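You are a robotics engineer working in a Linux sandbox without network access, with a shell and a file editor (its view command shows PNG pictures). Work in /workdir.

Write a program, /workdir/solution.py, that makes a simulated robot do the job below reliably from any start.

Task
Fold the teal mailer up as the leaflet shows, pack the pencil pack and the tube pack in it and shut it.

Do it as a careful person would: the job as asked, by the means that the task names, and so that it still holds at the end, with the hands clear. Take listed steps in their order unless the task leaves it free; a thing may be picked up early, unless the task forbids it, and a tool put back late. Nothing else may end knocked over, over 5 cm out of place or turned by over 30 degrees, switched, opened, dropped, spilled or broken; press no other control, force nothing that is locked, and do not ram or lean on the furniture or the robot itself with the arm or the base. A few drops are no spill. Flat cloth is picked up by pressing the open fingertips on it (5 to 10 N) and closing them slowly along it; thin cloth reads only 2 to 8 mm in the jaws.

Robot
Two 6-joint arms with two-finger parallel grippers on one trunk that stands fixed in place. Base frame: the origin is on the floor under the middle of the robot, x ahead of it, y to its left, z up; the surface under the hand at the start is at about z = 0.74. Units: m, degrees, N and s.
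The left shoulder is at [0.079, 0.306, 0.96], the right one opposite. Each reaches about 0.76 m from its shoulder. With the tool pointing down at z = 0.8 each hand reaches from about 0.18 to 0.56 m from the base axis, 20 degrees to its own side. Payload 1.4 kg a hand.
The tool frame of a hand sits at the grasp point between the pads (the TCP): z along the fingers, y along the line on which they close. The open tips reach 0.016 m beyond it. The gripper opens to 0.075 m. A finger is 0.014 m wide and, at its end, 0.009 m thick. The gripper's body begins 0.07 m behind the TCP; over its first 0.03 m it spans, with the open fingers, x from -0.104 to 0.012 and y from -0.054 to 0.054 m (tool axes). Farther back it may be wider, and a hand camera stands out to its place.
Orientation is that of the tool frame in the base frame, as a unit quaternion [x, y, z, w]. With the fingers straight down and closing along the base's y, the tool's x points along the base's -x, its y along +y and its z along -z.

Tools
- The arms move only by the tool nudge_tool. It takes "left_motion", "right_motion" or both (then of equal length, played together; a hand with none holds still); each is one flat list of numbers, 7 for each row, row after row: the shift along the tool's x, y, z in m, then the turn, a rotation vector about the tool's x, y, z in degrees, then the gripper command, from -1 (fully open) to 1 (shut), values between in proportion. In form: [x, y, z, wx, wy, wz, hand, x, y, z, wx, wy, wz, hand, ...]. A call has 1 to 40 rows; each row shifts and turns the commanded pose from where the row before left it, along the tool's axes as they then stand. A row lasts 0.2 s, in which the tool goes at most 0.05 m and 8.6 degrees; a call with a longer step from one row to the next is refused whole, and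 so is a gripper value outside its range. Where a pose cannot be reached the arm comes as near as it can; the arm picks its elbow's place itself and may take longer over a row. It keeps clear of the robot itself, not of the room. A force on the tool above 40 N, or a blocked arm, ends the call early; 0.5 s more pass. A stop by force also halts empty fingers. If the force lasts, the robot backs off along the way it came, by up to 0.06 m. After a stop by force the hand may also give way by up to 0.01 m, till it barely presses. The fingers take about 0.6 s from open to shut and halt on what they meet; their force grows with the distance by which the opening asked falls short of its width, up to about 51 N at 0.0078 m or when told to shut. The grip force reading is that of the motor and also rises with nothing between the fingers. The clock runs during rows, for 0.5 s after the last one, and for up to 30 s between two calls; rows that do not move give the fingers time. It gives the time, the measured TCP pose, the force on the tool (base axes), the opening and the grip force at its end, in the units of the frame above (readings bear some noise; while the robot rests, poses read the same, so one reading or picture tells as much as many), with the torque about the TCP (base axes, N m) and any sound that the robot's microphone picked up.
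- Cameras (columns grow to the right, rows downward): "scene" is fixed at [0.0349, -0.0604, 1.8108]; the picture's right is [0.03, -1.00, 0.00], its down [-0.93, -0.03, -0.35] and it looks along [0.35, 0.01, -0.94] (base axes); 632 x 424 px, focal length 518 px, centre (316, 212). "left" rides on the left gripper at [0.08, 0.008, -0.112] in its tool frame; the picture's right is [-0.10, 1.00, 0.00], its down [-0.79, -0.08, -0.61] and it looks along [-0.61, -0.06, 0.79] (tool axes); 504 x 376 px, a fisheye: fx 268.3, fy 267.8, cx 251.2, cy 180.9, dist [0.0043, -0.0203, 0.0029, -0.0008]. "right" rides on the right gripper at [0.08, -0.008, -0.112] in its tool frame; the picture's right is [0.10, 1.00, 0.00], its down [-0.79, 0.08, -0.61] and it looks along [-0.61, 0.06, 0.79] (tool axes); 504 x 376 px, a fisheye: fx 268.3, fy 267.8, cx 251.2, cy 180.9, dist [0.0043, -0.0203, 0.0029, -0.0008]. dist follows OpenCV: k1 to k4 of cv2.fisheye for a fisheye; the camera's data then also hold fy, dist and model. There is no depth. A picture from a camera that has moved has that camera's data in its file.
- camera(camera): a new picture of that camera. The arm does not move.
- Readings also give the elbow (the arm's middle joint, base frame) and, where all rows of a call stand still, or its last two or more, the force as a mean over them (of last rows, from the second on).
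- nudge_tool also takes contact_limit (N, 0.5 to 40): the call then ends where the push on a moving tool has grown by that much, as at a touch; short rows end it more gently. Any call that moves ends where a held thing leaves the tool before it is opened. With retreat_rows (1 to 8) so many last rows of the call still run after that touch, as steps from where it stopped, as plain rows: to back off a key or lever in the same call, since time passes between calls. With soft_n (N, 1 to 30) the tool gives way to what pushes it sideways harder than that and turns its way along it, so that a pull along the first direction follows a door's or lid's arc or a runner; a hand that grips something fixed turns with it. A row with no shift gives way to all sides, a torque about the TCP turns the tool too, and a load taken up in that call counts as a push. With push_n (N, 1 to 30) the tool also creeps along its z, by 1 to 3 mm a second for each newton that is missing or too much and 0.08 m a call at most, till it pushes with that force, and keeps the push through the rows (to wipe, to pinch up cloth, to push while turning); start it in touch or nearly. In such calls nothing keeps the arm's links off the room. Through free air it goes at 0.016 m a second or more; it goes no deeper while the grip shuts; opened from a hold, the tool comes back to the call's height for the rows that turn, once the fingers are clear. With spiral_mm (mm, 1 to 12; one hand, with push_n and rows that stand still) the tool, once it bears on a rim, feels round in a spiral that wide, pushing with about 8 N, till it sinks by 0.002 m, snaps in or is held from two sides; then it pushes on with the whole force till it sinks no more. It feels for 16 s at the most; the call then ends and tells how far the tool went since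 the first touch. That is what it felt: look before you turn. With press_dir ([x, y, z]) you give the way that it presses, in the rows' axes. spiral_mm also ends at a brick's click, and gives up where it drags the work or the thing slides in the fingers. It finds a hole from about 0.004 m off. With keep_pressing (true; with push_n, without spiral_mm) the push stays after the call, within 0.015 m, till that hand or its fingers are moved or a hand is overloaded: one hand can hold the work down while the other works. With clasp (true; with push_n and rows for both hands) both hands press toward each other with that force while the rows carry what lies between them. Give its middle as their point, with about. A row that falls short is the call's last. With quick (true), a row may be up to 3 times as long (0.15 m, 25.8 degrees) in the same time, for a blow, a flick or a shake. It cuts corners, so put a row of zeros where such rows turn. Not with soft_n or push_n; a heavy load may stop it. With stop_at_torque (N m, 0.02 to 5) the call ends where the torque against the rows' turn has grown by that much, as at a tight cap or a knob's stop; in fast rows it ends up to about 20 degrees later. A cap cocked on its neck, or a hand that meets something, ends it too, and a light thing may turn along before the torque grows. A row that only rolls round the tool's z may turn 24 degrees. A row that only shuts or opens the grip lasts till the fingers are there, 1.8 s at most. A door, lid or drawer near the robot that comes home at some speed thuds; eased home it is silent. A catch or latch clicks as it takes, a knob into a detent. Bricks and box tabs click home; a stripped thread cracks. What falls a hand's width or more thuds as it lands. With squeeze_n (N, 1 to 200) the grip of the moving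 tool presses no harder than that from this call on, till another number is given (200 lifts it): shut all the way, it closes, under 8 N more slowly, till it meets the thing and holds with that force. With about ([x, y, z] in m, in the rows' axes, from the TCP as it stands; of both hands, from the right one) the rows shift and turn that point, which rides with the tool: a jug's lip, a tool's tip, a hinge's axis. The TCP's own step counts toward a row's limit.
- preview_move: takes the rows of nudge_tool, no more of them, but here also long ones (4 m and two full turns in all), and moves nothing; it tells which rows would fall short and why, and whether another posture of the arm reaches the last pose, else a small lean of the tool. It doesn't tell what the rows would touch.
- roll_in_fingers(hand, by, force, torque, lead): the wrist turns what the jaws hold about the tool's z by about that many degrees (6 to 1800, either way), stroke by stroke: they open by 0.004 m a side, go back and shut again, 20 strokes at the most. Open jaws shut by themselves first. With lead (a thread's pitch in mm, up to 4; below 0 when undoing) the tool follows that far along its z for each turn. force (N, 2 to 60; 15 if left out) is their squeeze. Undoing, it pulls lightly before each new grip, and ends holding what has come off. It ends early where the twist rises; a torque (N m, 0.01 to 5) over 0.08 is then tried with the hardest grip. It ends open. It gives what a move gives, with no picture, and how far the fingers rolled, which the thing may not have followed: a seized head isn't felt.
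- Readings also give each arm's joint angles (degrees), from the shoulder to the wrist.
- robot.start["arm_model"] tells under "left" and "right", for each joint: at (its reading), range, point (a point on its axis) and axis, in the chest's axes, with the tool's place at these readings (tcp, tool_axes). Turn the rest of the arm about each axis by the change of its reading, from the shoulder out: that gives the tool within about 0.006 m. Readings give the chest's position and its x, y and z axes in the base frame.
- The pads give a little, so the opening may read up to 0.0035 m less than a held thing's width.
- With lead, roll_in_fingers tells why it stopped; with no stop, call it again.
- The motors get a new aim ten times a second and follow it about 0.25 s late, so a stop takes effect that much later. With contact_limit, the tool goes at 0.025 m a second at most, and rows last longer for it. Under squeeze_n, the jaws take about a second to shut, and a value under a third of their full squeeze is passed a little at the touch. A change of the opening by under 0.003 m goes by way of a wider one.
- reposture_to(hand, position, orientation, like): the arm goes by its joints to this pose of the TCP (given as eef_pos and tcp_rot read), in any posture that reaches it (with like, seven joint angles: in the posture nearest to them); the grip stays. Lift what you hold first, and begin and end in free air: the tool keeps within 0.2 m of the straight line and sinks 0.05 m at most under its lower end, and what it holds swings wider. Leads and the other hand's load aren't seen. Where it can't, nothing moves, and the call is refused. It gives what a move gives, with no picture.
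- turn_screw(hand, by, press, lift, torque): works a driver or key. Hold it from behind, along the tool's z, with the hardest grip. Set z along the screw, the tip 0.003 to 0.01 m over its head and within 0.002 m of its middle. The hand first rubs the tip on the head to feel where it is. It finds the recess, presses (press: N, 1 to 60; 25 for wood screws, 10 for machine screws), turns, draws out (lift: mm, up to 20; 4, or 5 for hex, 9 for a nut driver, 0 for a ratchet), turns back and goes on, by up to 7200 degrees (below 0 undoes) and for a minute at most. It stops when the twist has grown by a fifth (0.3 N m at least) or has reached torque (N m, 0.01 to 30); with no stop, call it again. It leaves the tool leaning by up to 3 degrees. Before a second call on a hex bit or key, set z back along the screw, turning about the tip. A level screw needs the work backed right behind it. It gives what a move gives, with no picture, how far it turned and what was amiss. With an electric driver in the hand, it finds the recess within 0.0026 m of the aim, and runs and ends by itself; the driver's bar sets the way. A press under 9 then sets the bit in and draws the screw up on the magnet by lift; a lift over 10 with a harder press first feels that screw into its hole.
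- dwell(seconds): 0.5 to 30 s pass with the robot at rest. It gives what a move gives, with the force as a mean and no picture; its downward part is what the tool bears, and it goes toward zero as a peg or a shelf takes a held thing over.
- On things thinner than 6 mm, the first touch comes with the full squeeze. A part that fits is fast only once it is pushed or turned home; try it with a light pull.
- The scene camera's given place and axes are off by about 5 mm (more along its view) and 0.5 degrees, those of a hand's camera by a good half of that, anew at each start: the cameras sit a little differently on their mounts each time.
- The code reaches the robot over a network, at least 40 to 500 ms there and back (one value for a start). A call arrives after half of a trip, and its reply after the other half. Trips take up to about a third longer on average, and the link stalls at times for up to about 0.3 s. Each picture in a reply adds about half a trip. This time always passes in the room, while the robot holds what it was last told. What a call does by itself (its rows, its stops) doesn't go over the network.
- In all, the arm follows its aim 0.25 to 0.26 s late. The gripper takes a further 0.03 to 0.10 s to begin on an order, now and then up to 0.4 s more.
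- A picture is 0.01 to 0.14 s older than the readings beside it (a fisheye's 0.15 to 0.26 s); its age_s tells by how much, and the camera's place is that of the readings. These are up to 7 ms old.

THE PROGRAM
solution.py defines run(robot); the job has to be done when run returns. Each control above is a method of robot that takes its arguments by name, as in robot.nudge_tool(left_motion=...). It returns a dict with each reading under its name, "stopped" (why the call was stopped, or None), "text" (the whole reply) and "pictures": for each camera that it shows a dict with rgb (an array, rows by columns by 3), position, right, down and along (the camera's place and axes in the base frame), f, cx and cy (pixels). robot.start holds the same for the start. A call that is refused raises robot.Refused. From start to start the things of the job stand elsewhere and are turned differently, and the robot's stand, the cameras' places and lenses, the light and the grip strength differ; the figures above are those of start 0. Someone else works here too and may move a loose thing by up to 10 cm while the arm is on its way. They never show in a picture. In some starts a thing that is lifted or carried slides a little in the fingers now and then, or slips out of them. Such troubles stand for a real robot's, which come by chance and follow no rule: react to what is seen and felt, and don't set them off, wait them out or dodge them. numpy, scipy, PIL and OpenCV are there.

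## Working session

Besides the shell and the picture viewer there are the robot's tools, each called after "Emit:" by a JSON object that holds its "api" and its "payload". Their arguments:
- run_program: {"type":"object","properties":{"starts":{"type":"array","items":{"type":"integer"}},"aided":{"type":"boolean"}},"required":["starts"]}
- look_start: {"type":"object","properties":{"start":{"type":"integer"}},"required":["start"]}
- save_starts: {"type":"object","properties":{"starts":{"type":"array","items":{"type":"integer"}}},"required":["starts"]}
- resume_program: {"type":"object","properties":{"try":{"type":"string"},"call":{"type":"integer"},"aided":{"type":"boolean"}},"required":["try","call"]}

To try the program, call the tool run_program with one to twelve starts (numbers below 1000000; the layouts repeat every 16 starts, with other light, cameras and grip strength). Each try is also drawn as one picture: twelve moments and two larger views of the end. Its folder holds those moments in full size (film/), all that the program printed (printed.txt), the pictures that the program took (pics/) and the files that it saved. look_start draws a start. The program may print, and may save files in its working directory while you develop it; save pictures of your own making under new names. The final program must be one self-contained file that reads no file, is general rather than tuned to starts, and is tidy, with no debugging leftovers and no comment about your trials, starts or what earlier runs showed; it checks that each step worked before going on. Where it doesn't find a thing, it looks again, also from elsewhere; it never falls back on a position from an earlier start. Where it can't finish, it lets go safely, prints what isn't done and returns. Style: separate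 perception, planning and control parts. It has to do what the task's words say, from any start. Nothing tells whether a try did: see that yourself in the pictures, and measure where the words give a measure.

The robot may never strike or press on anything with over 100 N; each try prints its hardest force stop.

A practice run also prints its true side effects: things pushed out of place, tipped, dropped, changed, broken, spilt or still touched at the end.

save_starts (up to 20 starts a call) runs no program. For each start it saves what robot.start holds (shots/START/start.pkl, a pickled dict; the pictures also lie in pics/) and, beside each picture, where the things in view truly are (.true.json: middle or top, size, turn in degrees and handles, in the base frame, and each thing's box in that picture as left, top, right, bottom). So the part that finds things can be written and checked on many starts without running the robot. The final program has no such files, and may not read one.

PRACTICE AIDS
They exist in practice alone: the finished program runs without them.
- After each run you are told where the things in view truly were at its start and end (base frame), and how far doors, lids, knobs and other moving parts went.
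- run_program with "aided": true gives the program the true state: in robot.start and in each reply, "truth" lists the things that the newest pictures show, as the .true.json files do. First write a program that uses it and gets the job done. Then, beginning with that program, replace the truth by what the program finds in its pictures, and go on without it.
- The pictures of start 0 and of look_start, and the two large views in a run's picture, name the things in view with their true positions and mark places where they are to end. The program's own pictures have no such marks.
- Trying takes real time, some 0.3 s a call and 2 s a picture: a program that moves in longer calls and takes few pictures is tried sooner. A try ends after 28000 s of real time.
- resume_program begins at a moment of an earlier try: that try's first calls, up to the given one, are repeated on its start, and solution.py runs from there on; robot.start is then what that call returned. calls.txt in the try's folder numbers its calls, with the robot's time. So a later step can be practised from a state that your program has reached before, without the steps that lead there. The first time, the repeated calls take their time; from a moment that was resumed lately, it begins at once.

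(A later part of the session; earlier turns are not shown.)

```bash
cd /workdir && cat dev/lab.py dev/viz.py dev/ops.py dev/ops2.py
```

```text
"""dev harness: logs, prints truth"""
import sys,pickle; sys.path.insert(0,'/workdir/dev')
from viz import *
from c_control import *
class Spy:
    def __init__(s,r): s.r=r; s.start=r.start; s.n=0; s.ang={}; s.M=None; s.tilt=0; s.things={}; s.last=r.start; s.log=[]; s.note(r.start); s.Refused=r.Refused
    def note(s,res):
        s.fresh=set()
        for t in res.get('truth',[]):
            n=t['name'].replace('teal mailer ',''); s.things[n]=t
            if n in NAMES: s.ang[NAMES[n]]=t['now']; s.fresh.add(NAMES[n])
            if n=='teal mailer': s.M=table_pose(*t['centre'][:2],t['yaw']); s.tilt=t['tilt']; s.z=t['centre'][2]
        if 'left_eef_pos' in res: s.last=res
    def __getattr__(s,k):
        def call(**kw):
            res=getattr(s.r,k)(**kw); s.n+=1; s.note(res)
            extra={a:b for a,b in res.items() if not a.startswith(('left_','right_','chest','left joints','right joints')) and a not in('taken','time','text','pictures','truth','stopped')}
            if extra: print('   EXTRA',extra)
            if k=='camera': s.log.append(dict(n=s.n,cam=kw['camera'],pic=res['pictures'][kw['camera']],state={k:v for k,v in s.last.items() if k not in('text','pictures','truth')},ang=dict(s.ang),fresh=s.fresh,M=s.M,tilt=s.tilt,things=dict(s.things)))
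            return res
        return call
f0=lambda v:'['+' '.join('%.0f'%x for x in v)+']'
class Lab(Rig):
    def __init__(g,robot,state=None):
        g.spy=Spy(robot)
        if state:
            g.robot,g.belief,g.random=g.spy,Belief(),np.random.default_rng(0); g.arms={h:Arm(h,g.belief,robot.start) for h in HANDS}
        else: super().__init__(g.spy)
        g.views=[]; g.flex=[]; g.cheat=True
        if state:
            d=pickle.load(open(state,'rb')); g.belief.x,g.belief.P,g.mounts=d['x'],d['P'],d['mounts']
            for h,a in g.arms.items(): a.local,a.drift,a.told,a.way=d[h]
            for k,v in d['ang'].items(): g.spy.ang.setdefault(k,v)
            g.spy.n=d['n']; g.spy.M=d['M'] if g.spy.M is None else g.spy.M
    def _take(g,reply):
        if not reply['stopped']:
            for h,a in g.arms.items(): g.flex.append((h,a.told,read_T(reply,h),np.r_[reply[h+'_force'],reply[h+'_ft_torque']],a.drift.copy(),a.way.force.copy()))
        super()._take(reply)
    def mark(g,name):
        pickle.dump(dict(x=g.belief.x,P=g.belief.P,mounts=g.mounts,ang=g.spy.ang,n=g.spy.n,M=g.spy.M,**{h:(a.local,a.drift,a.told,a.way) for h,a in g.arms.items()}),open(name+'.st','wb')); print('MARK',name,g.spy.n)
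    def truth_prior(g):
        g.belief.expect_place(g.spy.M,.001,.6)
        for k,v in g.spy.ang.items(): g.belief.expect_angle(k,v,1.5 if k in g.spy.fresh or abs(v)<1 else 8)
    def look(g,c):
        if g.cheat:
            pic=Picture(g.robot.camera(camera=c)['pictures'][c]); g.truth_prior()
            s=Sighting(g.belief,pic,{h:(a.q,a.width) for h,a in g.arms.items()},*((c,g.mounts[c]) if c in HANDS else ()))
            x,P,o,m=s.fit(g.random); g.accept(s,x,P)
        else: s,o,m=super().look(c)
        print('   look',c,len(m),'%.2f'%(m>.4).mean(),'local',f0(g.belief.x[40:43]*1e3),np.degrees(g.belief.x[43:]).round(1))
        Image.fromarray(overlay(s,g.belief.x,o,m,1.25 if c in HANDS else 1,'%d'%g.spy.n)).save('v%03d.png'%g.spy.n)
        return s,o,m
    def obstacles(g):
        if g.cheat: g.truth_prior()
        return super().obstacles()
    @property
    def M(g): return g.spy.M if g.cheat else g.belief.place()
    def st(g,tag,hands='lr',only=None):
        s=g.spy; M=s.M; out=[]
        for h,a in g.arms.items():
            if h[0] in hands:
                p=a.way.point; now=apply(inverse(M)@a.pose,p); want=apply(inverse(M)@a.way.T,p)
                out.append('|%s%s e%s F%s w%.0f g%.0f'%(h[0].upper(),f0(now*1e3),f0((now-want)*1e3),f0(M[:3,:3].T@a.force),a.width*1e3,s.last[h+'_gripper_force']))
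        ang=' '.join('%s=%.0f%s'%(k,v,'' if k in s.fresh else '*') for k,v in sorted(s.ang.items()) if (abs(v)>1.5 if only is None else any(o in k for o in only)))
        print(s.n,tag,'t%.0f'%s.last['time'],f0([*M[:2,3]*1e3,yaw_of(M)])+('' if not s.tilt else 'tilt%d'%s.tilt),ang,*out)
    def snap(g,c,name=None):
        Image.fromarray(g.robot.camera(camera=c)['pictures'][c]['rgb']).save((name or 's%03d'%g.spy.n)+'.png')
    def save(g): pickle.dump(dict(log=g.spy.log,flex=g.flex,mounts=g.mounts),open('log.pkl','wb'))
def lab(robot,fn,state=None):
    g=Lab(robot,state)
    try: fn(g)
    except Setback as e: print('SETBACK',e); g.st('end')
    finally: g.save()
import sys; sys.path.insert(0,'/workdir/src')
from b_perception import *
from PIL import Image
np.set_printoptions(precision=4,suppress=True,linewidth=200)
def overlay(s,x,o=None,match=None,scale=2,text=''):
    if o is None: o,_=s.outline(x); match=np.ones(len(o.pixels))
    im=s.picture.rgb.copy(); edge=cv2.Canny(s.clear.astype(np.uint8)*255,50,100)>0; im[edge]=(90,90,255)
    im=cv2.resize(im,None,fx=scale,fy=scale,interpolation=cv2.INTER_CUBIC)
    for p,m,c in zip(o.pixels,match,o.crease):
        cv2.circle(im,tuple(int(round(a)) for a in (p+.5)*scale-.5),1,((255,255,0) if not c else (255,255,255)) if m>.4 else (255,0,0),-1)
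    cv2.putText(im,text,(4,14),0,.5,(255,255,0)); return im
def sheet(ims,cols,out):
    h=max(i.shape[0] for i in ims); w=max(i.shape[1] for i in ims); S=np.zeros((h*((len(ims)+cols-1)//cols),w*cols,3),np.uint8)
    for k,i in enumerate(ims): S[k//cols*h:k//cols*h+i.shape[0],k%cols*w:k%cols*w+i.shape[1]]=i
    Image.fromarray(S).save(out)
def read_q(r,h): return np.radians(np.array(r[h+'_joint angles'])[[0,1,3,4,5,6]])
def read_T(r,h): return pose(r[h+'_eef_pos'],Rotation.from_quat(r[h+'_tcp_rot']).as_matrix())
def arms_of(r): return {h:(KINEMATICS[h].solve(read_T(r,h)),r[h+'_gripper_width']) for h in HANDS}
NAMES={'front wall':'front','back wall':'back','lid':'lid','tuck flap':'tuck'}
for a,t in (('right','+'),('left','-')):
    NAMES.update({f'{a} front ear':'front ear'+t,f'{a} back ear':'back ear'+t,f'{a} lid wing':'wing'+t,f'{a} outer wall':'outer'+t,f'{a} wall top':'top'+t,f'{a} inner wall':'inner'+t})
from lab import *
def lean_R(out,cam,lean):
    """closing axis along out; the hand's body leans toward out"""
    return turn(np.cross(UP,out),lean)@frame(-UP,np.asarray(cam,float))
def ysign(out,cam): return np.sign(frame(-UP,np.asarray(cam,float))[:,1]@out)
def toward_robot(M,axis):
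    axis=np.asarray(axis,float); return axis*-np.sign((M[:3,:3]@axis)[0])
def here(g,h,M,point): return apply(inverse(M)@g.arms[h].pose,point)
def park(g,*hands,z=.93):
    g.move({h:g.route(h,Way(pose([.30,.36*SIDE[h],z],frame(-UP,-EX)))) for h in hands})
def goto(g,h,way,rise=0.):
    g.move({h:g.route(h,way)})
def drag(g,h,p,cam,M1,N=16,op=.062):
    M=g.M; R=frame(-UP,np.asarray(cam,float)); p=np.array(p,float); pt=np.array([0,0,TIP])
    g.move({h:g.route(h,reach(M,p+[0,0,.07],R,opening=op))+[reach(M,p+[0,0,.03],R)]}); g.look(h); M=g.M
    g.move({h:[reach(M,p+[0,0,.008],R),reach(M,p+[0,0,.003],R,force=[0,0,-N])]},shift=.008); g.st('press',h[0])
    n=steps(M@pose(p),M1@pose(p),.06,25); sgn=np.sign(wrap(yaw_of(M1)-yaw_of(M)))
    for k in range(n):
        w=here(g,h,M,pt)[2]; ways=[]
        for t in (k+np.arange(1,6)/5)/n:
            Mk=between(M,M1,t); v=Mk[:3,:3].T@(apply(Mk,p)-apply(between(M,M1,t-.01),p)); om=np.radians(wrap(yaw_of(M1)-yaw_of(M)))*.01*.06
            d=np.hypot(np.linalg.norm(v),om)+1e-9
            ways.append(reach(Mk,p+[0,0,w],R,force=v/d*.37*N+[0,0,-N],torque=UP*om/d*.06*.37*N))
        g.move({h:ways},shift=.012,degrees=5); g.st('drag',h[0])
    T=g.arms[h].pose; g.move({h:[Way(T,force=[0,0,-N/2]),Way(T),Way(shifted(T,[0,0,.07]))]},shift=.015); g.st('up',h[0])
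def pinch(g,h,p,out,length,amax=42,N=27,S=9,a0=-3.5,cam=None):
    M=g.M; out=np.array(out,float); cam=toward_robot(M,np.cross(out,UP)) if cam is None else cam; d=OPEN
    p=np.array(p,float)+out*(length+.006-d-FINGER); sg=ysign(out,cam)
    pt=lambda dd: np.array([0,-sg*(dd/2+FINGER),TIP])
    def P(a,w,N=0,dd=d,op=None,q=None): return reach(M,(p if q is None else q)+[0,0,w],lean_R(out,cam,-a),pt(dd),dd if op is None else op,[0,0,-N])
    arm=g.arms[h]; now=lambda: here(g,h,M,pt(arm.width))
    g.move({h:g.route(h,P(a0,.07))+[P(a0,.022)]}); g.look(h); M=g.M
    g.move({h:P(a0,.010)},shift=.004); p-=(now()-p)*[1,1,0]*.7
    g.move({h:P(a0,.003,1)},shift=.002); g.st('touch',h[0])
    q=now(); g.move({h:[P(a0,0,N/2,q=q),P(a0,0,N,q=q)]}); g.st('press',h[0])
    g.move({h:P(a0,0,N,d-.005,length-.002,now())},squeeze_n=S,hold=4); g.st('squeeze',h[0])
    for a in np.linspace(a0,amax,5)[1:]:
        g.move({h:P(a,0,N,arm.width,length-.006,now())},degrees=3); g.st('lift',h[0])
    q=now()
    g.move({h:[P(amax,0,N*.6,arm.width,length-.006,q),P(amax,0,N*.6,arm.width,d,q)]},hold=3,squeeze_n=200)
    g.move({h:[P(amax,0,0,q=q),P(amax,.004,q=q),P(amax-5,.025,q=q),P(0,.08,q=q)]},shift=.02); g.st('open',h[0])
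def holder(g,h,p,out,lean=35,N=20,cam=None,look=True):
    """closed fingers press at p, the hand leaning toward out"""
    M=g.M; out=np.array(out,float); cam=toward_robot(M,np.cross(out,UP)) if cam is None else cam; p=np.array(p,float)
    R=lean_R(out,cam,lean); pt=np.array([0,ysign(out,cam)*FINGER,TIP]); p=p+out*FINGER*cosd(lean)
    g.move({h:g.route(h,reach(M,p+[0,0,.09],R,pt,0))+[reach(M,p+[0,0,.03],R,pt,0)]})
    if look: g.look(h); M=g.M
    g.move({h:reach(M,p+[0,0,.003],R,pt,0,[0,0,-2])},shift=.006)
    g.move({h:reach(M,here(g,h,M,pt),R,pt,0,[0,0,-N])}); g.st('hold',h[0])
def lift_off(g,h,up=.03,back=.08):
    a=g.arms[h]; T=a.pose
    return [Way(T,point=a.way.point),Way(shifted(T,UP*up)),Way(shifted(T,UP*up-T[:3,2]*back))]
class Sweeper:
    def __init__(s,g,h,hinge,out,cam=None):
        s.g,s.h,s.M,s.out=g,h,g.M,np.array(out,float); s.hinge=np.array(hinge,float)+[0,0,.0015]
        s.cam=toward_robot(s.M,np.cross(s.out,UP)) if cam is None else cam; s.pt=np.array([0,-ysign(s.out,s.cam)*FINGER,TIP])
    def at(s,x,w,lean,F=(0,0)): return reach(s.M,s.hinge+s.out*x+UP*w,lean_R(s.out,s.cam,lean),s.pt,0,s.out*F[0]+UP*F[1])
    def polar(s,r,a,lean,F=0,Fr=0): return s.at(r*cosd(a),r*sind(a),lean,(-F*sind(a)-Fr*cosd(a),F*cosd(a)-Fr*sind(a)))
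    def now(s):
        d=here(s.g,s.h,s.g.M,s.pt)-s.hinge; return 'r%.0f a%.0f'%(np.hypot(d@s.out,d[2])*1e3,np.degrees(np.arctan2(d[2],d@s.out))%360)
def clear_of_body(T):
    P=apply(T,[[0,0,.009],[.092,0,-.123],[-.05,0,-.09],[-.044,0,-.166]])
    d=np.hypot(np.maximum(P[:,0]-.153,0),np.maximum(P[:,2]-.86,0))-[.025,.025,.07,.08]
    return min(d.min(),np.hypot(T[0,3]-.06,abs(T[1,3])-.3)-.2)
GRIPS=np.array([(s*u,v,3) for s in (1,-1) for u,v in ((60,25),(60,-25),(55,-80),(55,80),(45,160),(40,232),(106,78),(106,-78),(117,28),(117,-28),(182,22),(182,-22),(100,170))])*MM
def drag_R(h,p):
    home=unit((KINEMATICS[h].shoulder-p)*[1,1,0]+[0,.15*SIDE[h],0]); return lean_R(home,np.cross(home,UP)*-SIDE[h],22)
def plan_drag(M,M1):
    n=12; path=[between(M,M1,k/n) for k in range(n+1)]; far={}
    for h in HANDS:
        for i,p in enumerate(GRIPS):
            R=drag_R(h,apply(M,p)); k=0
            for Mk in path:
                q=apply(Mk,p); T=pose(q-R[:,2]*TIP,R)
                if q[0]<.32 or KINEMATICS[h].margin(T)<12 or clear_of_body(T)<.025 or (k==0 and KINEMATICS[h].margin(shifted(T,UP*.08))<5): break
                k+=1
            far[h,i]=k
    best=None
    for i,a in enumerate(GRIPS):
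        for j,b in enumerate(GRIPS):
            k=min(far['left',i],far['right',j]); d=np.array([apply(Mk,a)-apply(Mk,b) for Mk in path[:k]]).reshape(-1,3)
            ok=d[:,1]>.13; k=k if ok.all() else int(ok.argmin())
            if k>1:
                sc=k+min(np.linalg.norm(a-b),.25)*3
                if best is None or sc>best[0]: best=(sc,path[k-1],a,b)
    return best
def drag2(g,M1,N=8):
    M=g.M; _,M2,a,b=plan_drag(M,M1); P={'left':a,'right':b}; R={h:drag_R(h,apply(M,P[h])) for h in HANDS}; I=np.eye(4); print('drag',a,b,yaw_of(M2))
    pt={h:np.array([0,FINGER*-np.sign(R[h][2,1]),TIP]) for h in HANDS}
    W=lambda h,Mk,w,F=(0,0,0): reach(I,apply(Mk,P[h])+UP*w,R[h],pt[h],0,F)
    g.move({h:g.route(h,W(h,M,.08))+[W(h,M,.03)] for h in HANDS})
    for h in HANDS: g.look(h)
    M=g.M
    g.move({h:[W(h,M,.004),W(h,M,0,-UP*N)] for h in HANDS},shift=.008); g.st('press')
    n=max(steps(M@pose(P[h]),M2@pose(P[h]),.018,40) for h in HANDS)
    for k in range(n+1):
        ways={}; A,B=between(M,M2,k/n),between(M,M2,min(k+1,n)/n)
        for h in HANDS:
            now=here(g,h,I,pt[h]); step=apply(B,P[h])-apply(A,P[h]); lag=(apply(A,P[h])-now)*[1,1,0]
            F=unit(apply(B,P[h])-apply(between(M,M2,min(k,n-1)/n),P[h]))*.4*N+200*lag
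            ways[h]=reach(I,now+step,R[h],pt[h],0,F-UP*N)
            if k%2==0: print('      ',h[0],'lag',f0(lag*1e3),'F',f0(-g.arms[h].force),end='')
        g.move(ways,shift=.01)
        if k%2==0: print('',f0([*g.M[:2,3]*1e3,yaw_of(g.M)]),f0([*B[:2,3]*1e3,yaw_of(B)]))
    g.move({h:lift_off(g,h,.06,.02) for h in HANDS},shift=.02); g.st('up')
from feas import *
class Section:
    """x outward from a crease, w up; the hand closes across the crease"""
    def __init__(s,name,h,sign,along,beta=0):
        H,o,s.L,_=FLAP[name]; s.name,s.h,s.beta=name,h,beta; s.out=np.r_[o,0.]; ax=np.cross(s.out,UP); s.cam=ax*sign; s.H=np.r_[H,0]+ax*along; s.sg=ysign(s.out,s.cam)
    def pt(s,off): return np.array([0,s.sg*off,TIP])
    def way(s,M,x,w,lean,off=0,op=None,F=(0,0),beta=0):
        return reach(M,s.H+s.out*x+UP*w,lean_R(s.out,s.cam,lean)@turn(EY,beta),s.pt(off),op,s.out*F[0]+UP*F[1])
    def now(s,g,M,off):
        d=here(g,s.h,M,s.pt(off))-s.H; return d@s.out,d[2]
    def lean(s,g,M):
        y=(inverse(M)@g.arms[s.h].pose)[:3,1]*s.sg; return -np.degrees(np.arctan2(y[2],y@s.out))
    def held(s,M,t,r,up=0,N=0,op=0.):
        return s.way(M,r*cosd(t),CARD/2+up+r*sind(t),90-t,0,op,(0,-N),s.beta)
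def best_pinch(M,name,hands=HANDS,N=26):
    res=[]
    for h in hands:
        for sg in (1,-1):
            for a in FLAP[name][3]:
                s=Section(name,h,sg,a); res.append((min([ease(h,s.way(M,.02,0,l).T,-UP*N) for l in (3,-20,-40)]+[ease(h,s.way(M,.02,.07,0).T)]),s))
    m,s=max(res,key=lambda r:r[0]); print('pinch',name,s.h,s.cam,s.H,'margin %.0f'%m); return s
def best_clamp(name,path,hands=HANDS,betas=(0,)):
    res=[]
    for h in hands:
        for sg in (1,-1):
            for a in FLAP[name][3]:
                for b in betas:
                    s=Section(name,h,sg,a,b); res.append((min([ease(h,s.held(M,t,s.L-.02).T) for M,t in path]+[ease(h,s.way(path[0][0],s.L+.012,w,38,.026,beta=b).T) for w in (0,.07)]),s))
    m,s=max(res,key=lambda r:r[0]); print('clamp',name,s.h,s.cam,s.H,s.beta,'margin %.0f'%m); return s
def pinch2(g,s,amax=42,N=26,S=12,a0=-2.5,steps_=1):
    h=s.h; arm=g.arms[h]; M=g.M; d=OPEN; x=s.L+.006-d-FINGER; off=lambda dd:-(dd/2+FINGER)
    g.move({h:g.route(h,s.way(M,x,.07,-a0,off(d),d))+[s.way(M,x,.022,-a0,off(d))]}); g.look(h); M=g.M
    g.move({h:s.way(M,x,.010,-a0,off(d))},shift=.004); x-=(s.now(g,M,off(d))[0]-x)*.7
    g.move({h:s.way(M,x,.003,-a0,off(d),F=(0,-1))},shift=.002); g.st('touch',h[0])
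    x,w=s.now(g,M,off(d)); g.move({h:[s.way(M,x,.002,-a0,off(d),F=(0,-N))]}); g.st('press lean %.1f'%s.lean(g,M),h[0])
    x,w=s.now(g,M,off(d)); g.move({h:s.way(M,x,w,-a0,off(d-.005),s.L-.005,(0,-N))},squeeze_n=S,hold=4); g.st('squeeze lean %.1f'%s.lean(g,M),h[0])
    for a in np.linspace(a0,amax,steps_+1)[1:]:
        x,w=s.now(g,M,off(arm.width)); g.move({h:s.way(M,x,w,-a,off(arm.width),s.L-.006,(0,-N))},degrees=4); g.st('lift lean %.1f'%s.lean(g,M),h[0])
    o=off(arm.width); x,w=s.now(g,M,o)
    g.move({h:s.way(M,x,w,-amax,o,d,(0,-N*.5))},hold=2,squeeze_n=200)
    g.move({h:[s.way(M,x,.003,-amax,o),s.way(M,x,.025,5-amax,o),s.way(M,x,.08,0,o)]},shift=.02); g.st('open',h[0])
def clamp(g,s,t0,depth=.018,lean=38,gap=.036):
    h=s.h; arm=g.arms[h]; M=g.M; r=s.L-depth; low=gap/2+FINGER
    ex,ew=s.L*cosd(t0)+.0015*sind(t0),s.L*sind(t0)
    w=max(.004,ew-depth*cosd(lean)-FINGER*sind(lean)-.002); x=ex-depth*sind(lean)+FINGER*cosd(lean)+.002
    W=lambda x,w: s.way(M,x,w,lean,low,gap,beta=s.beta)
    g.move({h:g.route(h,W(x+.03,.07))+[W(x+.03,w+.008)]}); g.look(h); M=g.M
    g.move({h:[W(x+.025,w),W(x,w)]},shift=.008); g.st('under',h[0])
    t=max(t0,90-lean)+5
    mid=s.way(M,x,w+.002,lean,.005+FINGER,.010,beta=s.beta)
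    g.move({h:[W(x,w).toward(mid,k/3) for k in (1,2,3)]+[s.held(M,t,r,op=.005),s.held(M,t+5,r)]},degrees=3,hold=2); g.st('clamped',h[0])
    s.M,s.t,s.r=M,t+5,r
def bend(g,s,t,M1=None,up=0,N=1,hold=0,degrees=7):
    M1=s.M if M1 is None else M1; n=max(steps(s.M,M1,.03,8),int(abs(t-s.t)/8)+1)
    g.move({s.h:[s.held(between(s.M,M1,k),s.t+(t-s.t)*k,s.r,up,N) for k in np.arange(1,n+1)/n]},degrees=degrees,hold=hold); s.M,s.t=M1,t
    g.st('bend %d lean %.0f'%(t,s.lean(g,s.M)),s.h[0])
def unclamp(g,s,gap=.03):
    g.move({s.h:s.held(s.M,s.t,s.r,op=gap)},hold=2); g.st('opened',s.h[0]); g.move({s.h:s.held(s.M,s.t,s.r+.05,op=gap)},shift=.02); g.st('off',s.h[0])
def polar(r,a): return r*cosd(a),r*sind(a)
BACK=[(235,70,40,0),(235,17,40,0),(188,16,42,0),(*polar(180,22),52,0),(*polar(140,52),52,.5),(*polar(90,78),48,1.5),(*polar(48,90),42,3),(*polar(43,120),40,4),(*polar(43,140),38,5),(*polar(43,158),38,6)]
def stroke_ways(s,M,table):
    out=[]
    for x,w,lean,F in table:
        a=np.degrees(np.arctan2(w,x)); out.append(s.way(M,x*MM,w*MM+CARD/2,lean,-FINGER,0,(-F*sind(a),F*cosd(a)),s.beta))
    return out
def hold_way(M,p,out,cam,lean,N=0,up=0,beta=0):
    out=np.array(out,float); R=lean_R(out,cam,lean)@turn(EY,beta)
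    return reach(M,np.array(p,float)+UP*up,R,np.array([0,ysign(out,cam)*FINGER,TIP]),0,-UP*N)
def wease(h,w): return ease(h,w.T,w.force)
def regrip(g,s,t0,t=88,depth=.018,gap=.04,look=True):
    """clamp a standing wall from above"""
    h=s.h; arm=g.arms[h]; M=g.M; r=s.L-depth; x=(s.L-depth/2)*cosd(t0); w=r*sind(t0)
    W=lambda up,op=gap: s.way(M,x,w+up,90-t,0,op,beta=s.beta)
    g.move({h:g.route(h,W(.06))+[W(.04)]})
    if look: g.look(h); M=g.M
    g.move({h:[W(0),W(0,gap*.6).toward(s.held(M,t,r,op=gap*.6),.3),s.held(M,t,r,op=.012),s.held(M,t,r)]},shift=.012,hold=3); g.st('clamped',h[0])
    s.M,s.t,s.r=M,t,r
def chain(s,M,th,phi,psi,d,op=0.,T=0,N=0):
    """s: back section. wall at th, lid at phi, tuck at psi (absolute); tip d beyond the tuck crease"""
    D=lambda a:np.array([cosd(a),sind(a)])
    p=WALL*D(th)+.0995*D(phi)+d*D(psi)
    return s.way(M,p[0],p[1]+CARD/2,90-psi,0,op,T*D(phi)-[0,N],s.beta)
```

```bash
cd /workdir && cat dev/clear.py dev/feas.py | head -200
```

```text
from ops2 import *
from scipy.spatial import ConvexHull
def box(x,y,z): return np.array([[a,b,c] for a in x for b in y for c in z],float)
TIPB=box((-7,7),(0,8),(-12,16))
FING=np.array([[7,0,8],[7,7,8],[-13,0,8],[-13,5,8],[7,28,-57],[7,0,-57],[0,28,-72],[0,0,-72],[-42,0,-20],[-42,10,-20],[-100,0,-52],[-100,22,-57]],float)
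BODY=[box((-104,12),(-54,54),(-70,-100)),box((-85,0),(-40,40),(-100,-200)),box((0,85),(-10,10),(-105,-122)),box((72,114),(-24,24),(-98,-145))]
EQ={id(s):ConvexHull(s*MM).equations for s in [TIPB,FING]+BODY}
def _samples():
    out=[]
    for p in PANELS:
        lo,hi=p.outline.min(0),p.outline.max(0); G=np.array([[u,v,0] for u in np.arange(lo[0],hi[0],.012) for v in np.arange(lo[1],hi[1],.012)]); G=G[p.contains(G)]
        E=np.concatenate([np.linspace(a,b,max(2,int(np.linalg.norm(b-a)/.004))) for a,b in zip(p.outline,np.roll(p.outline,-1,0))])
        out.append(np.vstack([G,E]))
    return out
SAMP=_samples()
def cloud(ang):
    a=np.radians([ang.get(p.name,0) for p in PANELS[1:]]); P=panel_poses(pose(),a)
    return np.vstack([apply(T,S) for T,S in zip(P,SAMP)]),np.concatenate([[k]*len(S) for k,S in enumerate(SAMP)])
def gaps(T,op,C):
    """T tool pose in box frame -> dict part: (mm clearance, panel)"""
    pts,idx=C; L=(pts-T[:3,3])@T[:3,:3]; F=L.copy(); F[:,1]=abs(F[:,1])-op/2; res={}
    for name,solids,X in (('tip',[TIPB],F),('finger',[FING],F),('body',BODY[:2],L),('cam',BODY[2:],L)):
        d=np.min([(X@EQ[id(s)][:,:3].T+EQ[id(s)][:,3]).max(1) for s in solids],0)*1e3-1.5; k=d.argmin(); who=PANELS[idx[k]].name; v=d[k]
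        V=np.vstack(solids)*MM
        if X is F: V=np.vstack([(V+[0,op/2,0])*[1,s,1] for s in (1,-1)])
        low=apply(T,V)[:,2].min()*1e3
        res[name]=(v,who) if v<low else (low,'table')
    return res
def show(r): return ' '.join('%s %.0f(%s)'%(k,*v) for k,v in r.items())
def aim(lu,lv,roll):
    """hand leaning by lu toward +u and lv toward +v; the camera points to azimuth roll (from +u)"""
    L=np.hypot(lu,lv)+1e-9
    return turn(np.cross(UP,[lu/L,lv/L,0]) if L>1e-6 else EX,L)@frame(-UP,np.array([cosd(roll),sind(roll),0]))
def tip_corners(op=0.): return np.array([[x,y*(op/2+FINGER),TIP] for x in (-.007,.007) for y in (1,-1)])
def against(p,n,R,low):
    """closed tip beside the plane through p with normal n, centred on p, lowest corner at height low"""
    c=(tip_corners()-[0,0,TIP])@R.T; q=np.array(p,float); q[2]=low-c[:,2].min(); q=q-n*((q-p)@n)-n*(c@n).min()
    return q
def mirror(T,s):
    if s>0: return T
    A=np.diag([-1,1,1,1.]); return A@T@np.diag([1,-1,1,1.])
def ear_key(wall,al,r,lu,lv,roll,low=10,s=1):
    sv=1 if wall=='back' else -1; R=aim(lu,lv,roll)
    d=np.array([cosd(al),-sv*sind(al),0]); n=np.array([sind(al),sv*cosd(al),0])
    q=against(np.array([.085,sv*.0515,low*MM])+d*r*MM+n*CARD/2,n,R,low*MM); return mirror(pose(q-R[:,2]*TIP,R),s)
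EARS={'back':[(-45,75,45,0,-115,60),(-50,70,45,0,-115,12),(-58,42,45,0,-115),(-20,36,42,8,-115),(20,32,40,0,-115),(60,31,38,-12,-115),(100,31,32,-22,-115),(135,31,28,-28,-115),(160,31,25,-32,-115)],
      'front':[(-25,50,35,-25,-140,70),(-25,40,35,-25,-140),(20,32,35,-20,-140),(60,31,35,-10,-140),(100,31,32,0,-140),(135,31,30,5,-140),(160,31,30,15,-140)]}
def side_point(a1,a2,a3,rho):
    D=lambda a:np.array([cosd(a),0,sind(a)]); a=a1+a2+a3
    return np.array([.088,0,CARD/2])+.0583*D(a1)+.0067*D(a1+a2)+rho*MM*D(a)+CARD/2*D(a-90),D(a-90)
def side_key(a1,a2,a3,rho,lu,gap,v=-10,lv=-12,s=1):
    """inner finger's tip on the inner wall's outer face"""
    p,n=side_point(a1,a2,a3,rho); R=turn(EY,lu)@aim(0,lv,-90); sg=np.sign(R[0,1])
    c=np.array([[0,-sg*(gap*MM/2+y),TIP] for y in (0,FINGER)]); k=(c@R.T@n).argmin()
    return mirror(pose(p+[0,v*MM,0]-R@c[k],R),s)
SIDEK=[(8,5,3,32,42,0),(30,14,10,30,40,0),(60,20,15,28,38,20),(88,25,18,28,35,42),(90,35,32,28,35,45),(90,45,45,28,35,45),(90,57,57,28,27,39),(90,68,68,28,18,31),(90,82,82,28,6,18),(90,90,90,28,0,10)]
def front_hold(u,tilt,s=1,low=3.5):
    R=aim(-tilt,0,180); c=(tip_corners(.003)-[0,0,TIP])@R.T
    return mirror(pose(np.array([-u*MM,-.0515,low*MM-c[:,2].min()])-R[:,2]*TIP,R),s)
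def ear_way(M,wall,k,s,F=0):
    sv=1 if wall=='back' else -1; n=np.array([s*sind(k[0]),sv*cosd(k[0]),0])
    return Way(M@ear_key(wall,*k[:5],*(k[5:] or (14,)),s=s),0,-F*(M[:3,:3]@n))
def ear_stroke(g,h,wall,s,only=('back','front','lid')):
    K=EARS[wall]; M=g.M
    g.move({h:g.route(h,ear_way(M,wall,K[0],s))}); g.look(h); M=g.M
    n=3 if wall=='back' else 2
    g.move({h:[ear_way(M,wall,k,s) for k in K[1:n]]},shift=.015); g.st('at',h[0],only)
    g.move({h:[ear_way(M,wall,k,s,.8) for k in K[n:-3]]},shift=.012); g.st('mid',h[0],only)
    for k in K[-3:]: g.move({h:ear_way(M,wall,k,s,1.2)},shift=.012); g.st('%s %d'%(wall,k[0]),h[0],only)
    g.move({h:[ear_way(M,wall,k,s) for k in (K[-2],K[-3],(60,36,*K[-3][2:5]),(60,55,*K[-3][2:5],70))]},shift=.015); g.st('off',h[0],only)
EARS['back'][:3]=[(-45,75,45,0,-115,60),(-50,70,45,0,-115,14),(-56,43,45,0,-115,12)]
EARS['front'][-1]=(165,31,28,15,-140)
SIDEK=[(8,5,3,34,42,0,.3),(26,9,5,34,42,0,.6),(45,12,10,33,40,0,.8),(70,21,14,32,38,20,1),(90,33,24,31,35,42,2),(90,45,45,30,35,45,2.5),(90,57,57,30,27,39,3),(90,68,68,30,18,31,3),(90,82,82,30,6,18,2),(90,90,90,30,0,10,0)]
def side_way(M,k,s,v=-10):
    n=side_point(*k[:4])[1]*[s,1,1]; R=mirror(side_key(*k[:6],v=v),s)
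    return Way(M@R,k[5]*MM,-k[6]*(M[:3,:3]@n))
def side_tip(M,u,w,s,lu=42,v=-10):
    R=turn(EY,lu)@aim(0,-12,-90); return Way(M@mirror(pose(np.array([u,v,w])*MM-R[:,2]*TIP,R),s),0)
def tilted(M,s,a):
    """box raised on side s about the other floor edge"""
    p=np.array([-s*.088,0,0]); R=turn(EY,-s*a); return M@pose(p-R@p,R)
def roll_way(M,s,lean,d=26,N=0,op=None,v=-10,lv=-12):
    """inner pad flat on the ridge, d mm from the tip; outer tip on the outer wall"""
    R=turn(EY,lean)@aim(0,lv,-90); sg=np.sign(R[0,1]); gap=(9.7+d*max(sind(lean),0))/cosd(lean)*MM
    ridge=np.array([81.3-1.5*cosd(lean),v,59.8+1.5*sind(lean)])*MM
    return Way(M@mirror(pose(ridge-R@[0,-sg*gap/2,TIP-d*MM],R),s),gap if op is None else op,-UP*N)
def ear_grip(M,s,th,op,up=0,F=0,r=24,w=40,lv=-25):
    """jaws astride the back ear, the back wall at th"""
    A=turn(EX,th-90); R=A@aim(0,lv,-90); p=np.array([85,51.5,1.5])*MM+A@[0,-r*MM,w*MM]+UP*up
    return Way(M@mirror(pose(p-R[:,2]*TIP,R),s),op,M[:3,:3]@np.array([0,-.5*F,-F]))
def restand(g,h,s,only=None):
    M=g.M; th=g.spy.ang['back']
    g.move({h:g.route(h,ear_grip(M,s,th,.034,.045))}); g.look(h); M=g.M
    g.move({h:[ear_grip(M,s,th,.034),ear_grip(M,s,th,0)]},shift=.012,hold=2); g.st('ear grip',h[0],only)
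    g.move({h:[ear_grip(M,s,93,0,F=3)]},degrees=3); g.st('stood',h[0],only)
    g.move({h:[ear_grip(M,s,90,0),ear_grip(M,s,90,.03)]},hold=2)
    g.move({h:ear_grip(M,s,90,.03,.045)},shift=.02); g.st('let go',h[0],only)
def ear_way2(M,wall,k,s,push=1.):
    sv=1 if wall=='back' else -1; al=k[0]; n=np.array([s*sind(al),sv*cosd(al),0]); d=np.array([s*cosd(al),-sv*sind(al),0])
    F=push*(.4*max(al,0)+12)/k[1]*1.15
    return Way(M@ear_key(wall,*k[:5],*(k[5:] or (14,)),s=s),0,M[:3,:3]@(F*(.45*d-n)))
def ear_stroke2(g,h,wall,s,only=None):
    K=EARS[wall]; M=g.M
    g.move({h:g.route(h,ear_way(M,wall,K[0],s))}); g.look(h); M=g.M
    n=3 if wall=='back' else 2
    g.move({h:[ear_way(M,wall,k,s) for k in K[1:n]]+[ear_way2(M,wall,k,s) for k in K[n:-2]]},shift=.012); g.st('mid',h[0],only)
    for k in K[-2:]: g.move({h:ear_way2(M,wall,k,s)},shift=.008); g.st('%s %d'%(wall,k[0]),h[0],only)
    g.move({h:[ear_way(M,wall,k,s) for k in (K[-2],K[-3],(60,36,*K[-3][2:5]),(60,55,*K[-3][2:5],70))]},shift=.015); g.st('off',h[0],only)
def roll_side(g,h,s,only=None):
    o=OTHER[h]; M=g.M
    g.move({h:g.route(h,side_tip(M,240,60,s))}); g.look(h); M=g.M; held=inverse(M)@g.arms[o].way.T
    g.move({h:side_tip(M,228,14,s)},shift=.015)
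    g.move({o:[Way(M@held,0),Way(tilted(M,s,9)@held,0)]},degrees=3); g.st('tilt','lr',only)
    g.move({h:[side_tip(M,194,15,s),side_tip(M,188,22,s)]},shift=.012)
    g.move({o:[Way(M@held,0),Way(M@held,0,-UP*10)]},degrees=3); g.st('down',h[0],only); g.mark('under%d'%s)
    g.move({h:[side_way(M,k,s) for k in SIDEK[1:6]]},shift=.012,degrees=4); g.st('over',h[0],only)
    g.move({h:[side_way(M,k,s) for k in SIDEK[6:-1]]},shift=.012,degrees=4); g.st('side',h[0],only)
    T=side_way(M,SIDEK[-1],s).T
    g.move({h:Way(T,0)},shift=.012,degrees=4,squeeze_n=20,hold=5); g.st('shut',h[0],only); g.mark('rolled%d'%s)
    g.move({h:Way(T,0,-UP*18)},hold=3,squeeze_n=6); g.st('slide',h[0],only)
    g.move({h:[Way(g.arms[h].pose,0),Way(g.arms[h].pose,.028)]},hold=3,squeeze_n=200); g.st('open','lr',only)
EARS['back'][-3:]=[(100,31,34,-15,-125),(135,31,31,-20,-135),(162,31,30,-21,-148)]
EARS['front'][-1]=(165,31,30,12,-150)
EARS={'back':[(-48,78,48,-20,-100,55),(-50,72,50,-22,-100),(-58,40,52,-24,-100,13),(-20,36,52,-22,-100),(20,33,52,-22,-100),(60,31,50,-22,-102),(100,31,45,-28,-110),(135,31,45,-28,-122),(162,31,42,-28,-136)],
      'front':[(-25,50,35,-16,-134,70),(-25,40,35,-14,-134),(20,33,35,-14,-136),(60,31,35,-12,-144),(100,31,33,-5,-152),(135,31,35,3,-154),(162,31,35,10,-154)]}
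SIDEK=[(8,5,3,38,42,0,.3),(26,14,6,38,42,0,.6),(45,20,9,38,40,0,.8),(72,25,10,37,38,20,1),(90,42,15,35,35,42,1.5),(90,72,20,32,32,50,2),(90,85,37,34,18,45,2.5),(90,88,57,38,2,36,2.5),(90,86,71,41,-8,33,2),(90,80,100,42,-8,15.5,0),(90,85,95,42,0,9.7,0)]
def roll_side(g,h,s,only=None):
    o=OTHER[h]; M=g.M
    g.move({h:g.route(h,side_tip(M,240,60,s))}); g.look(h); M=g.M; held=inverse(M)@g.arms[o].way.T
    g.move({h:side_tip(M,228,14,s)},shift=.015)
    g.move({o:[Way(M@held,0),Way(tilted(M,s,9)@held,0)]},degrees=3); g.st('tilt','lr',only)
    g.move({h:[side_tip(M,196,15,s),side_tip(M,190,22,s)]},shift=.012)
    g.move({o:[Way(M@held,0),Way(M@held,0,-UP*10)]},degrees=3); g.st('down',h[0],only); g.mark('under%d'%s)
    finish_side(g,h,s,only)
def finish_side(g,h,s,only=None):
    M=g.M
    g.move({h:[side_way(M,k,s) for k in SIDEK[1:6]]},shift=.012,degrees=4); g.st('over',h[0],only)
    g.move({h:[side_way(M,k,s) for k in SIDEK[6:-2]]},shift=.012,degrees=4); g.st('side',h[0],only)
    T=side_way(M,SIDEK[-2],s).T
    g.move({h:Way(T,0)},shift=.012,degrees=4,squeeze_n=22,hold=5); g.st('shut',h[0],only); g.mark('rolled%d'%s)
    T=side_way(M,SIDEK[-1],s).T
    g.move({h:Way(T,0,-UP*3)},degrees=3,hold=3,squeeze_n=8); g.st('upright',h[0],only)
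    g.move({h:[Way(T,0),Way(T,.028)]},hold=3,squeeze_n=200); g.st('open','lr',only)
# u, v, w of the tip; lean out, lean to lid, roll; ear angle to push at (None: no push)
EARK={'back':[(160,104,60,55,0,-86,None),(140,104,27,60,4,-84,None),(103,102,24,61,4,-82,None),(105,72,24,60,2,-86,-20),(116,49,23,55,0,-90,20),(109,30,22,50,-14,-100,60),(89,19,21,44,-24,-114,100),(70,23,21,44,-28,-124,135),(59,31,21,42,-28,-136,162)],
 'front':[(126,-85,70,35,-16,-134,None),(117,-78,20,35,-14,-134,None),(119,-50,20,35,-14,-136,20),(109,-29,20,35,-12,-144,60),(89,-19,20,33,-5,-152,100),(69,-23,19,35,3,-154,135),(58,-32,19,35,10,-154,162)]}
def ear_way3(M,k,s,sv,push=1.):
    R=aim(*k[3:6]); F=np.zeros(3)
    if k[6] is not None:
        al=k[6]; F=push*(.4*max(al,0)+12)/27*(.45*np.array([s*cosd(al),-sv*sind(al),0])-[s*sind(al),sv*cosd(al),0])
    return Way(M@mirror(pose(np.array(k[:3])*MM-R[:,2]*TIP,R),s),0,M[:3,:3]@F)
def ear_stroke3(g,h,wall,s,only=None):
    K=EARK[wall]; M=g.M; sv=1 if wall=='back' else -1; n=3 if wall=='back' else 2
    g.move({h:g.route(h,ear_way3(M,K[0],s,sv))}); g.look(h); M=g.M
    g.move({h:[ear_way3(M,k,s,sv) for k in K[1:n]]},shift=.015); g.st('at',h[0],only)
    g.move({h:[ear_way3(M,k,s,sv) for k in K[n:-4]]},shift=.012); g.st('hooked',h[0],only)
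    g.move({h:[ear_way3(M,k,s,sv) for k in K[-4:]]},shift=.010); g.st('end',h[0],only)
    out=(125,sv*10,76,*K[-4][3:6],None)
    g.move({h:[ear_way3(M,k,s,sv,0) for k in (K[-2],K[-3],(112,sv*24,24,*K[-4][3:]),out)]},shift=.015); g.st('off',h[0],only)
def wall_hold(M,s,op=0.,N=0,up=0): 
    w=side_way(M,SIDEK[-1],s); return Way(shifted(w.T,UP*up),op,-UP*N)
def seat(g,h,s,only=None,S=6,N=20):
    M=g.M; T=side_way(M,SIDEK[-1],s).T
    g.move({h:Way(T,0)},hold=6,squeeze_n=S); g.st('light',h[0],only)
    g.move({h:[Way(T,0,-UP*N*.6),Way(shifted(T,-UP*.014),0,-UP*N)]},shift=.004,hold=2); g.st('slid',h[0],only)
    g.move({h:Way(g.arms[h].pose,0,-UP*10)}); g.st('seated',h[0],only)
import sys; sys.path.insert(0,'/workdir/dev')
from ops import *
LAY={0:(.343,-.154,-101),1:(.432,.087,-90),2:(.414,0,67),3:(.352,0,-92),4:(.532,-.037,60),5:(.521,-.236,157),6:(.419,-.023,-88),7:(.317,.066,-131),8:(.302,-.113,-81),9:(.497,.101,-133),10:(.434,.147,-73),11:(.42,-.096,-115),12:(.364,-.069,-70),13:(.47,-.169,135),14:(.467,-.059,139),15:(.437,-.029,108)}
FLAP={'front':((0,-.0515),(0,-1),.058,(-.06,-.03,.03,.06)),'tuck':((0,.209),(0,1),.051,(-.035,0,.035)),'inner+':((.153,0),(1,0),.0565,(-.03,.03)),'inner-':((-.153,0),(-1,0),.0565,(-.03,.03)),
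 'back':((0,.0515),(0,1),.058,(-.03,0,.03)),'wing+':((.077,.17),(1,0),.048,(0,)),'wing-':((-.077,.17),(-1,0),.048,(0,))}
def ease(h,T,F=(0,0,0)):
    K=KINEMATICS[h]; m=K.margin(T)
    if m<0: return m
    q=K.solve(T); F=np.array(F,float); qc=q+K.jacobian(q).T@np.r_[F,np.cross(T[:3,2]*TIP,F)]/STIFFNESS
    Tc=K.forward(qc)
    return min(m,np.degrees(np.minimum(qc-K.LOW,K.HIGH-qc).min()),clear_of_body(Tc)*1e3,clear_of_body(T)*1e3)
def tool(M,p,out,cam,lean,beta=0):
    R=lean_R(out,cam,lean)@turn(EY,beta); return M@pose(p-R[:,2]*TIP,R)
def options(M,name,N=18):
    H,o,L,al=FLAP[name]; H=np.r_[H,0]; o=np.r_[o,0.]; ax=np.cross(o,UP); res=[]
    for h in HANDS:
        for s in (1,-1):
            for a in al:
                p=H+ax*a
                mp=min([ease(h,tool(M,p+o*.02,o,ax*s,l),-UP*N) for l in (3,-20,-38)]+[ease(h,tool(M,p+o*.02+UP*.07,o,ax*s,0))])
                mc=max((min(ease(h,tool(M,p+(o*cosd(t)+UP*sind(t))*.04,o,ax*s,90-t,b)) for t in (40,65,90)),b) for b in (-25,0,25))
                res.append((mp,mc[0],h,s,a,mc[1]))
    return max(r[0] for r in res),max(r[1] for r in res)
if __name__=='__main__':
    for k,l in LAY.items():
        M=table_pose(*l); print(k,l,' '.join('%s %d/%d'%(n,*options(M,n)) for n in FLAP))
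```

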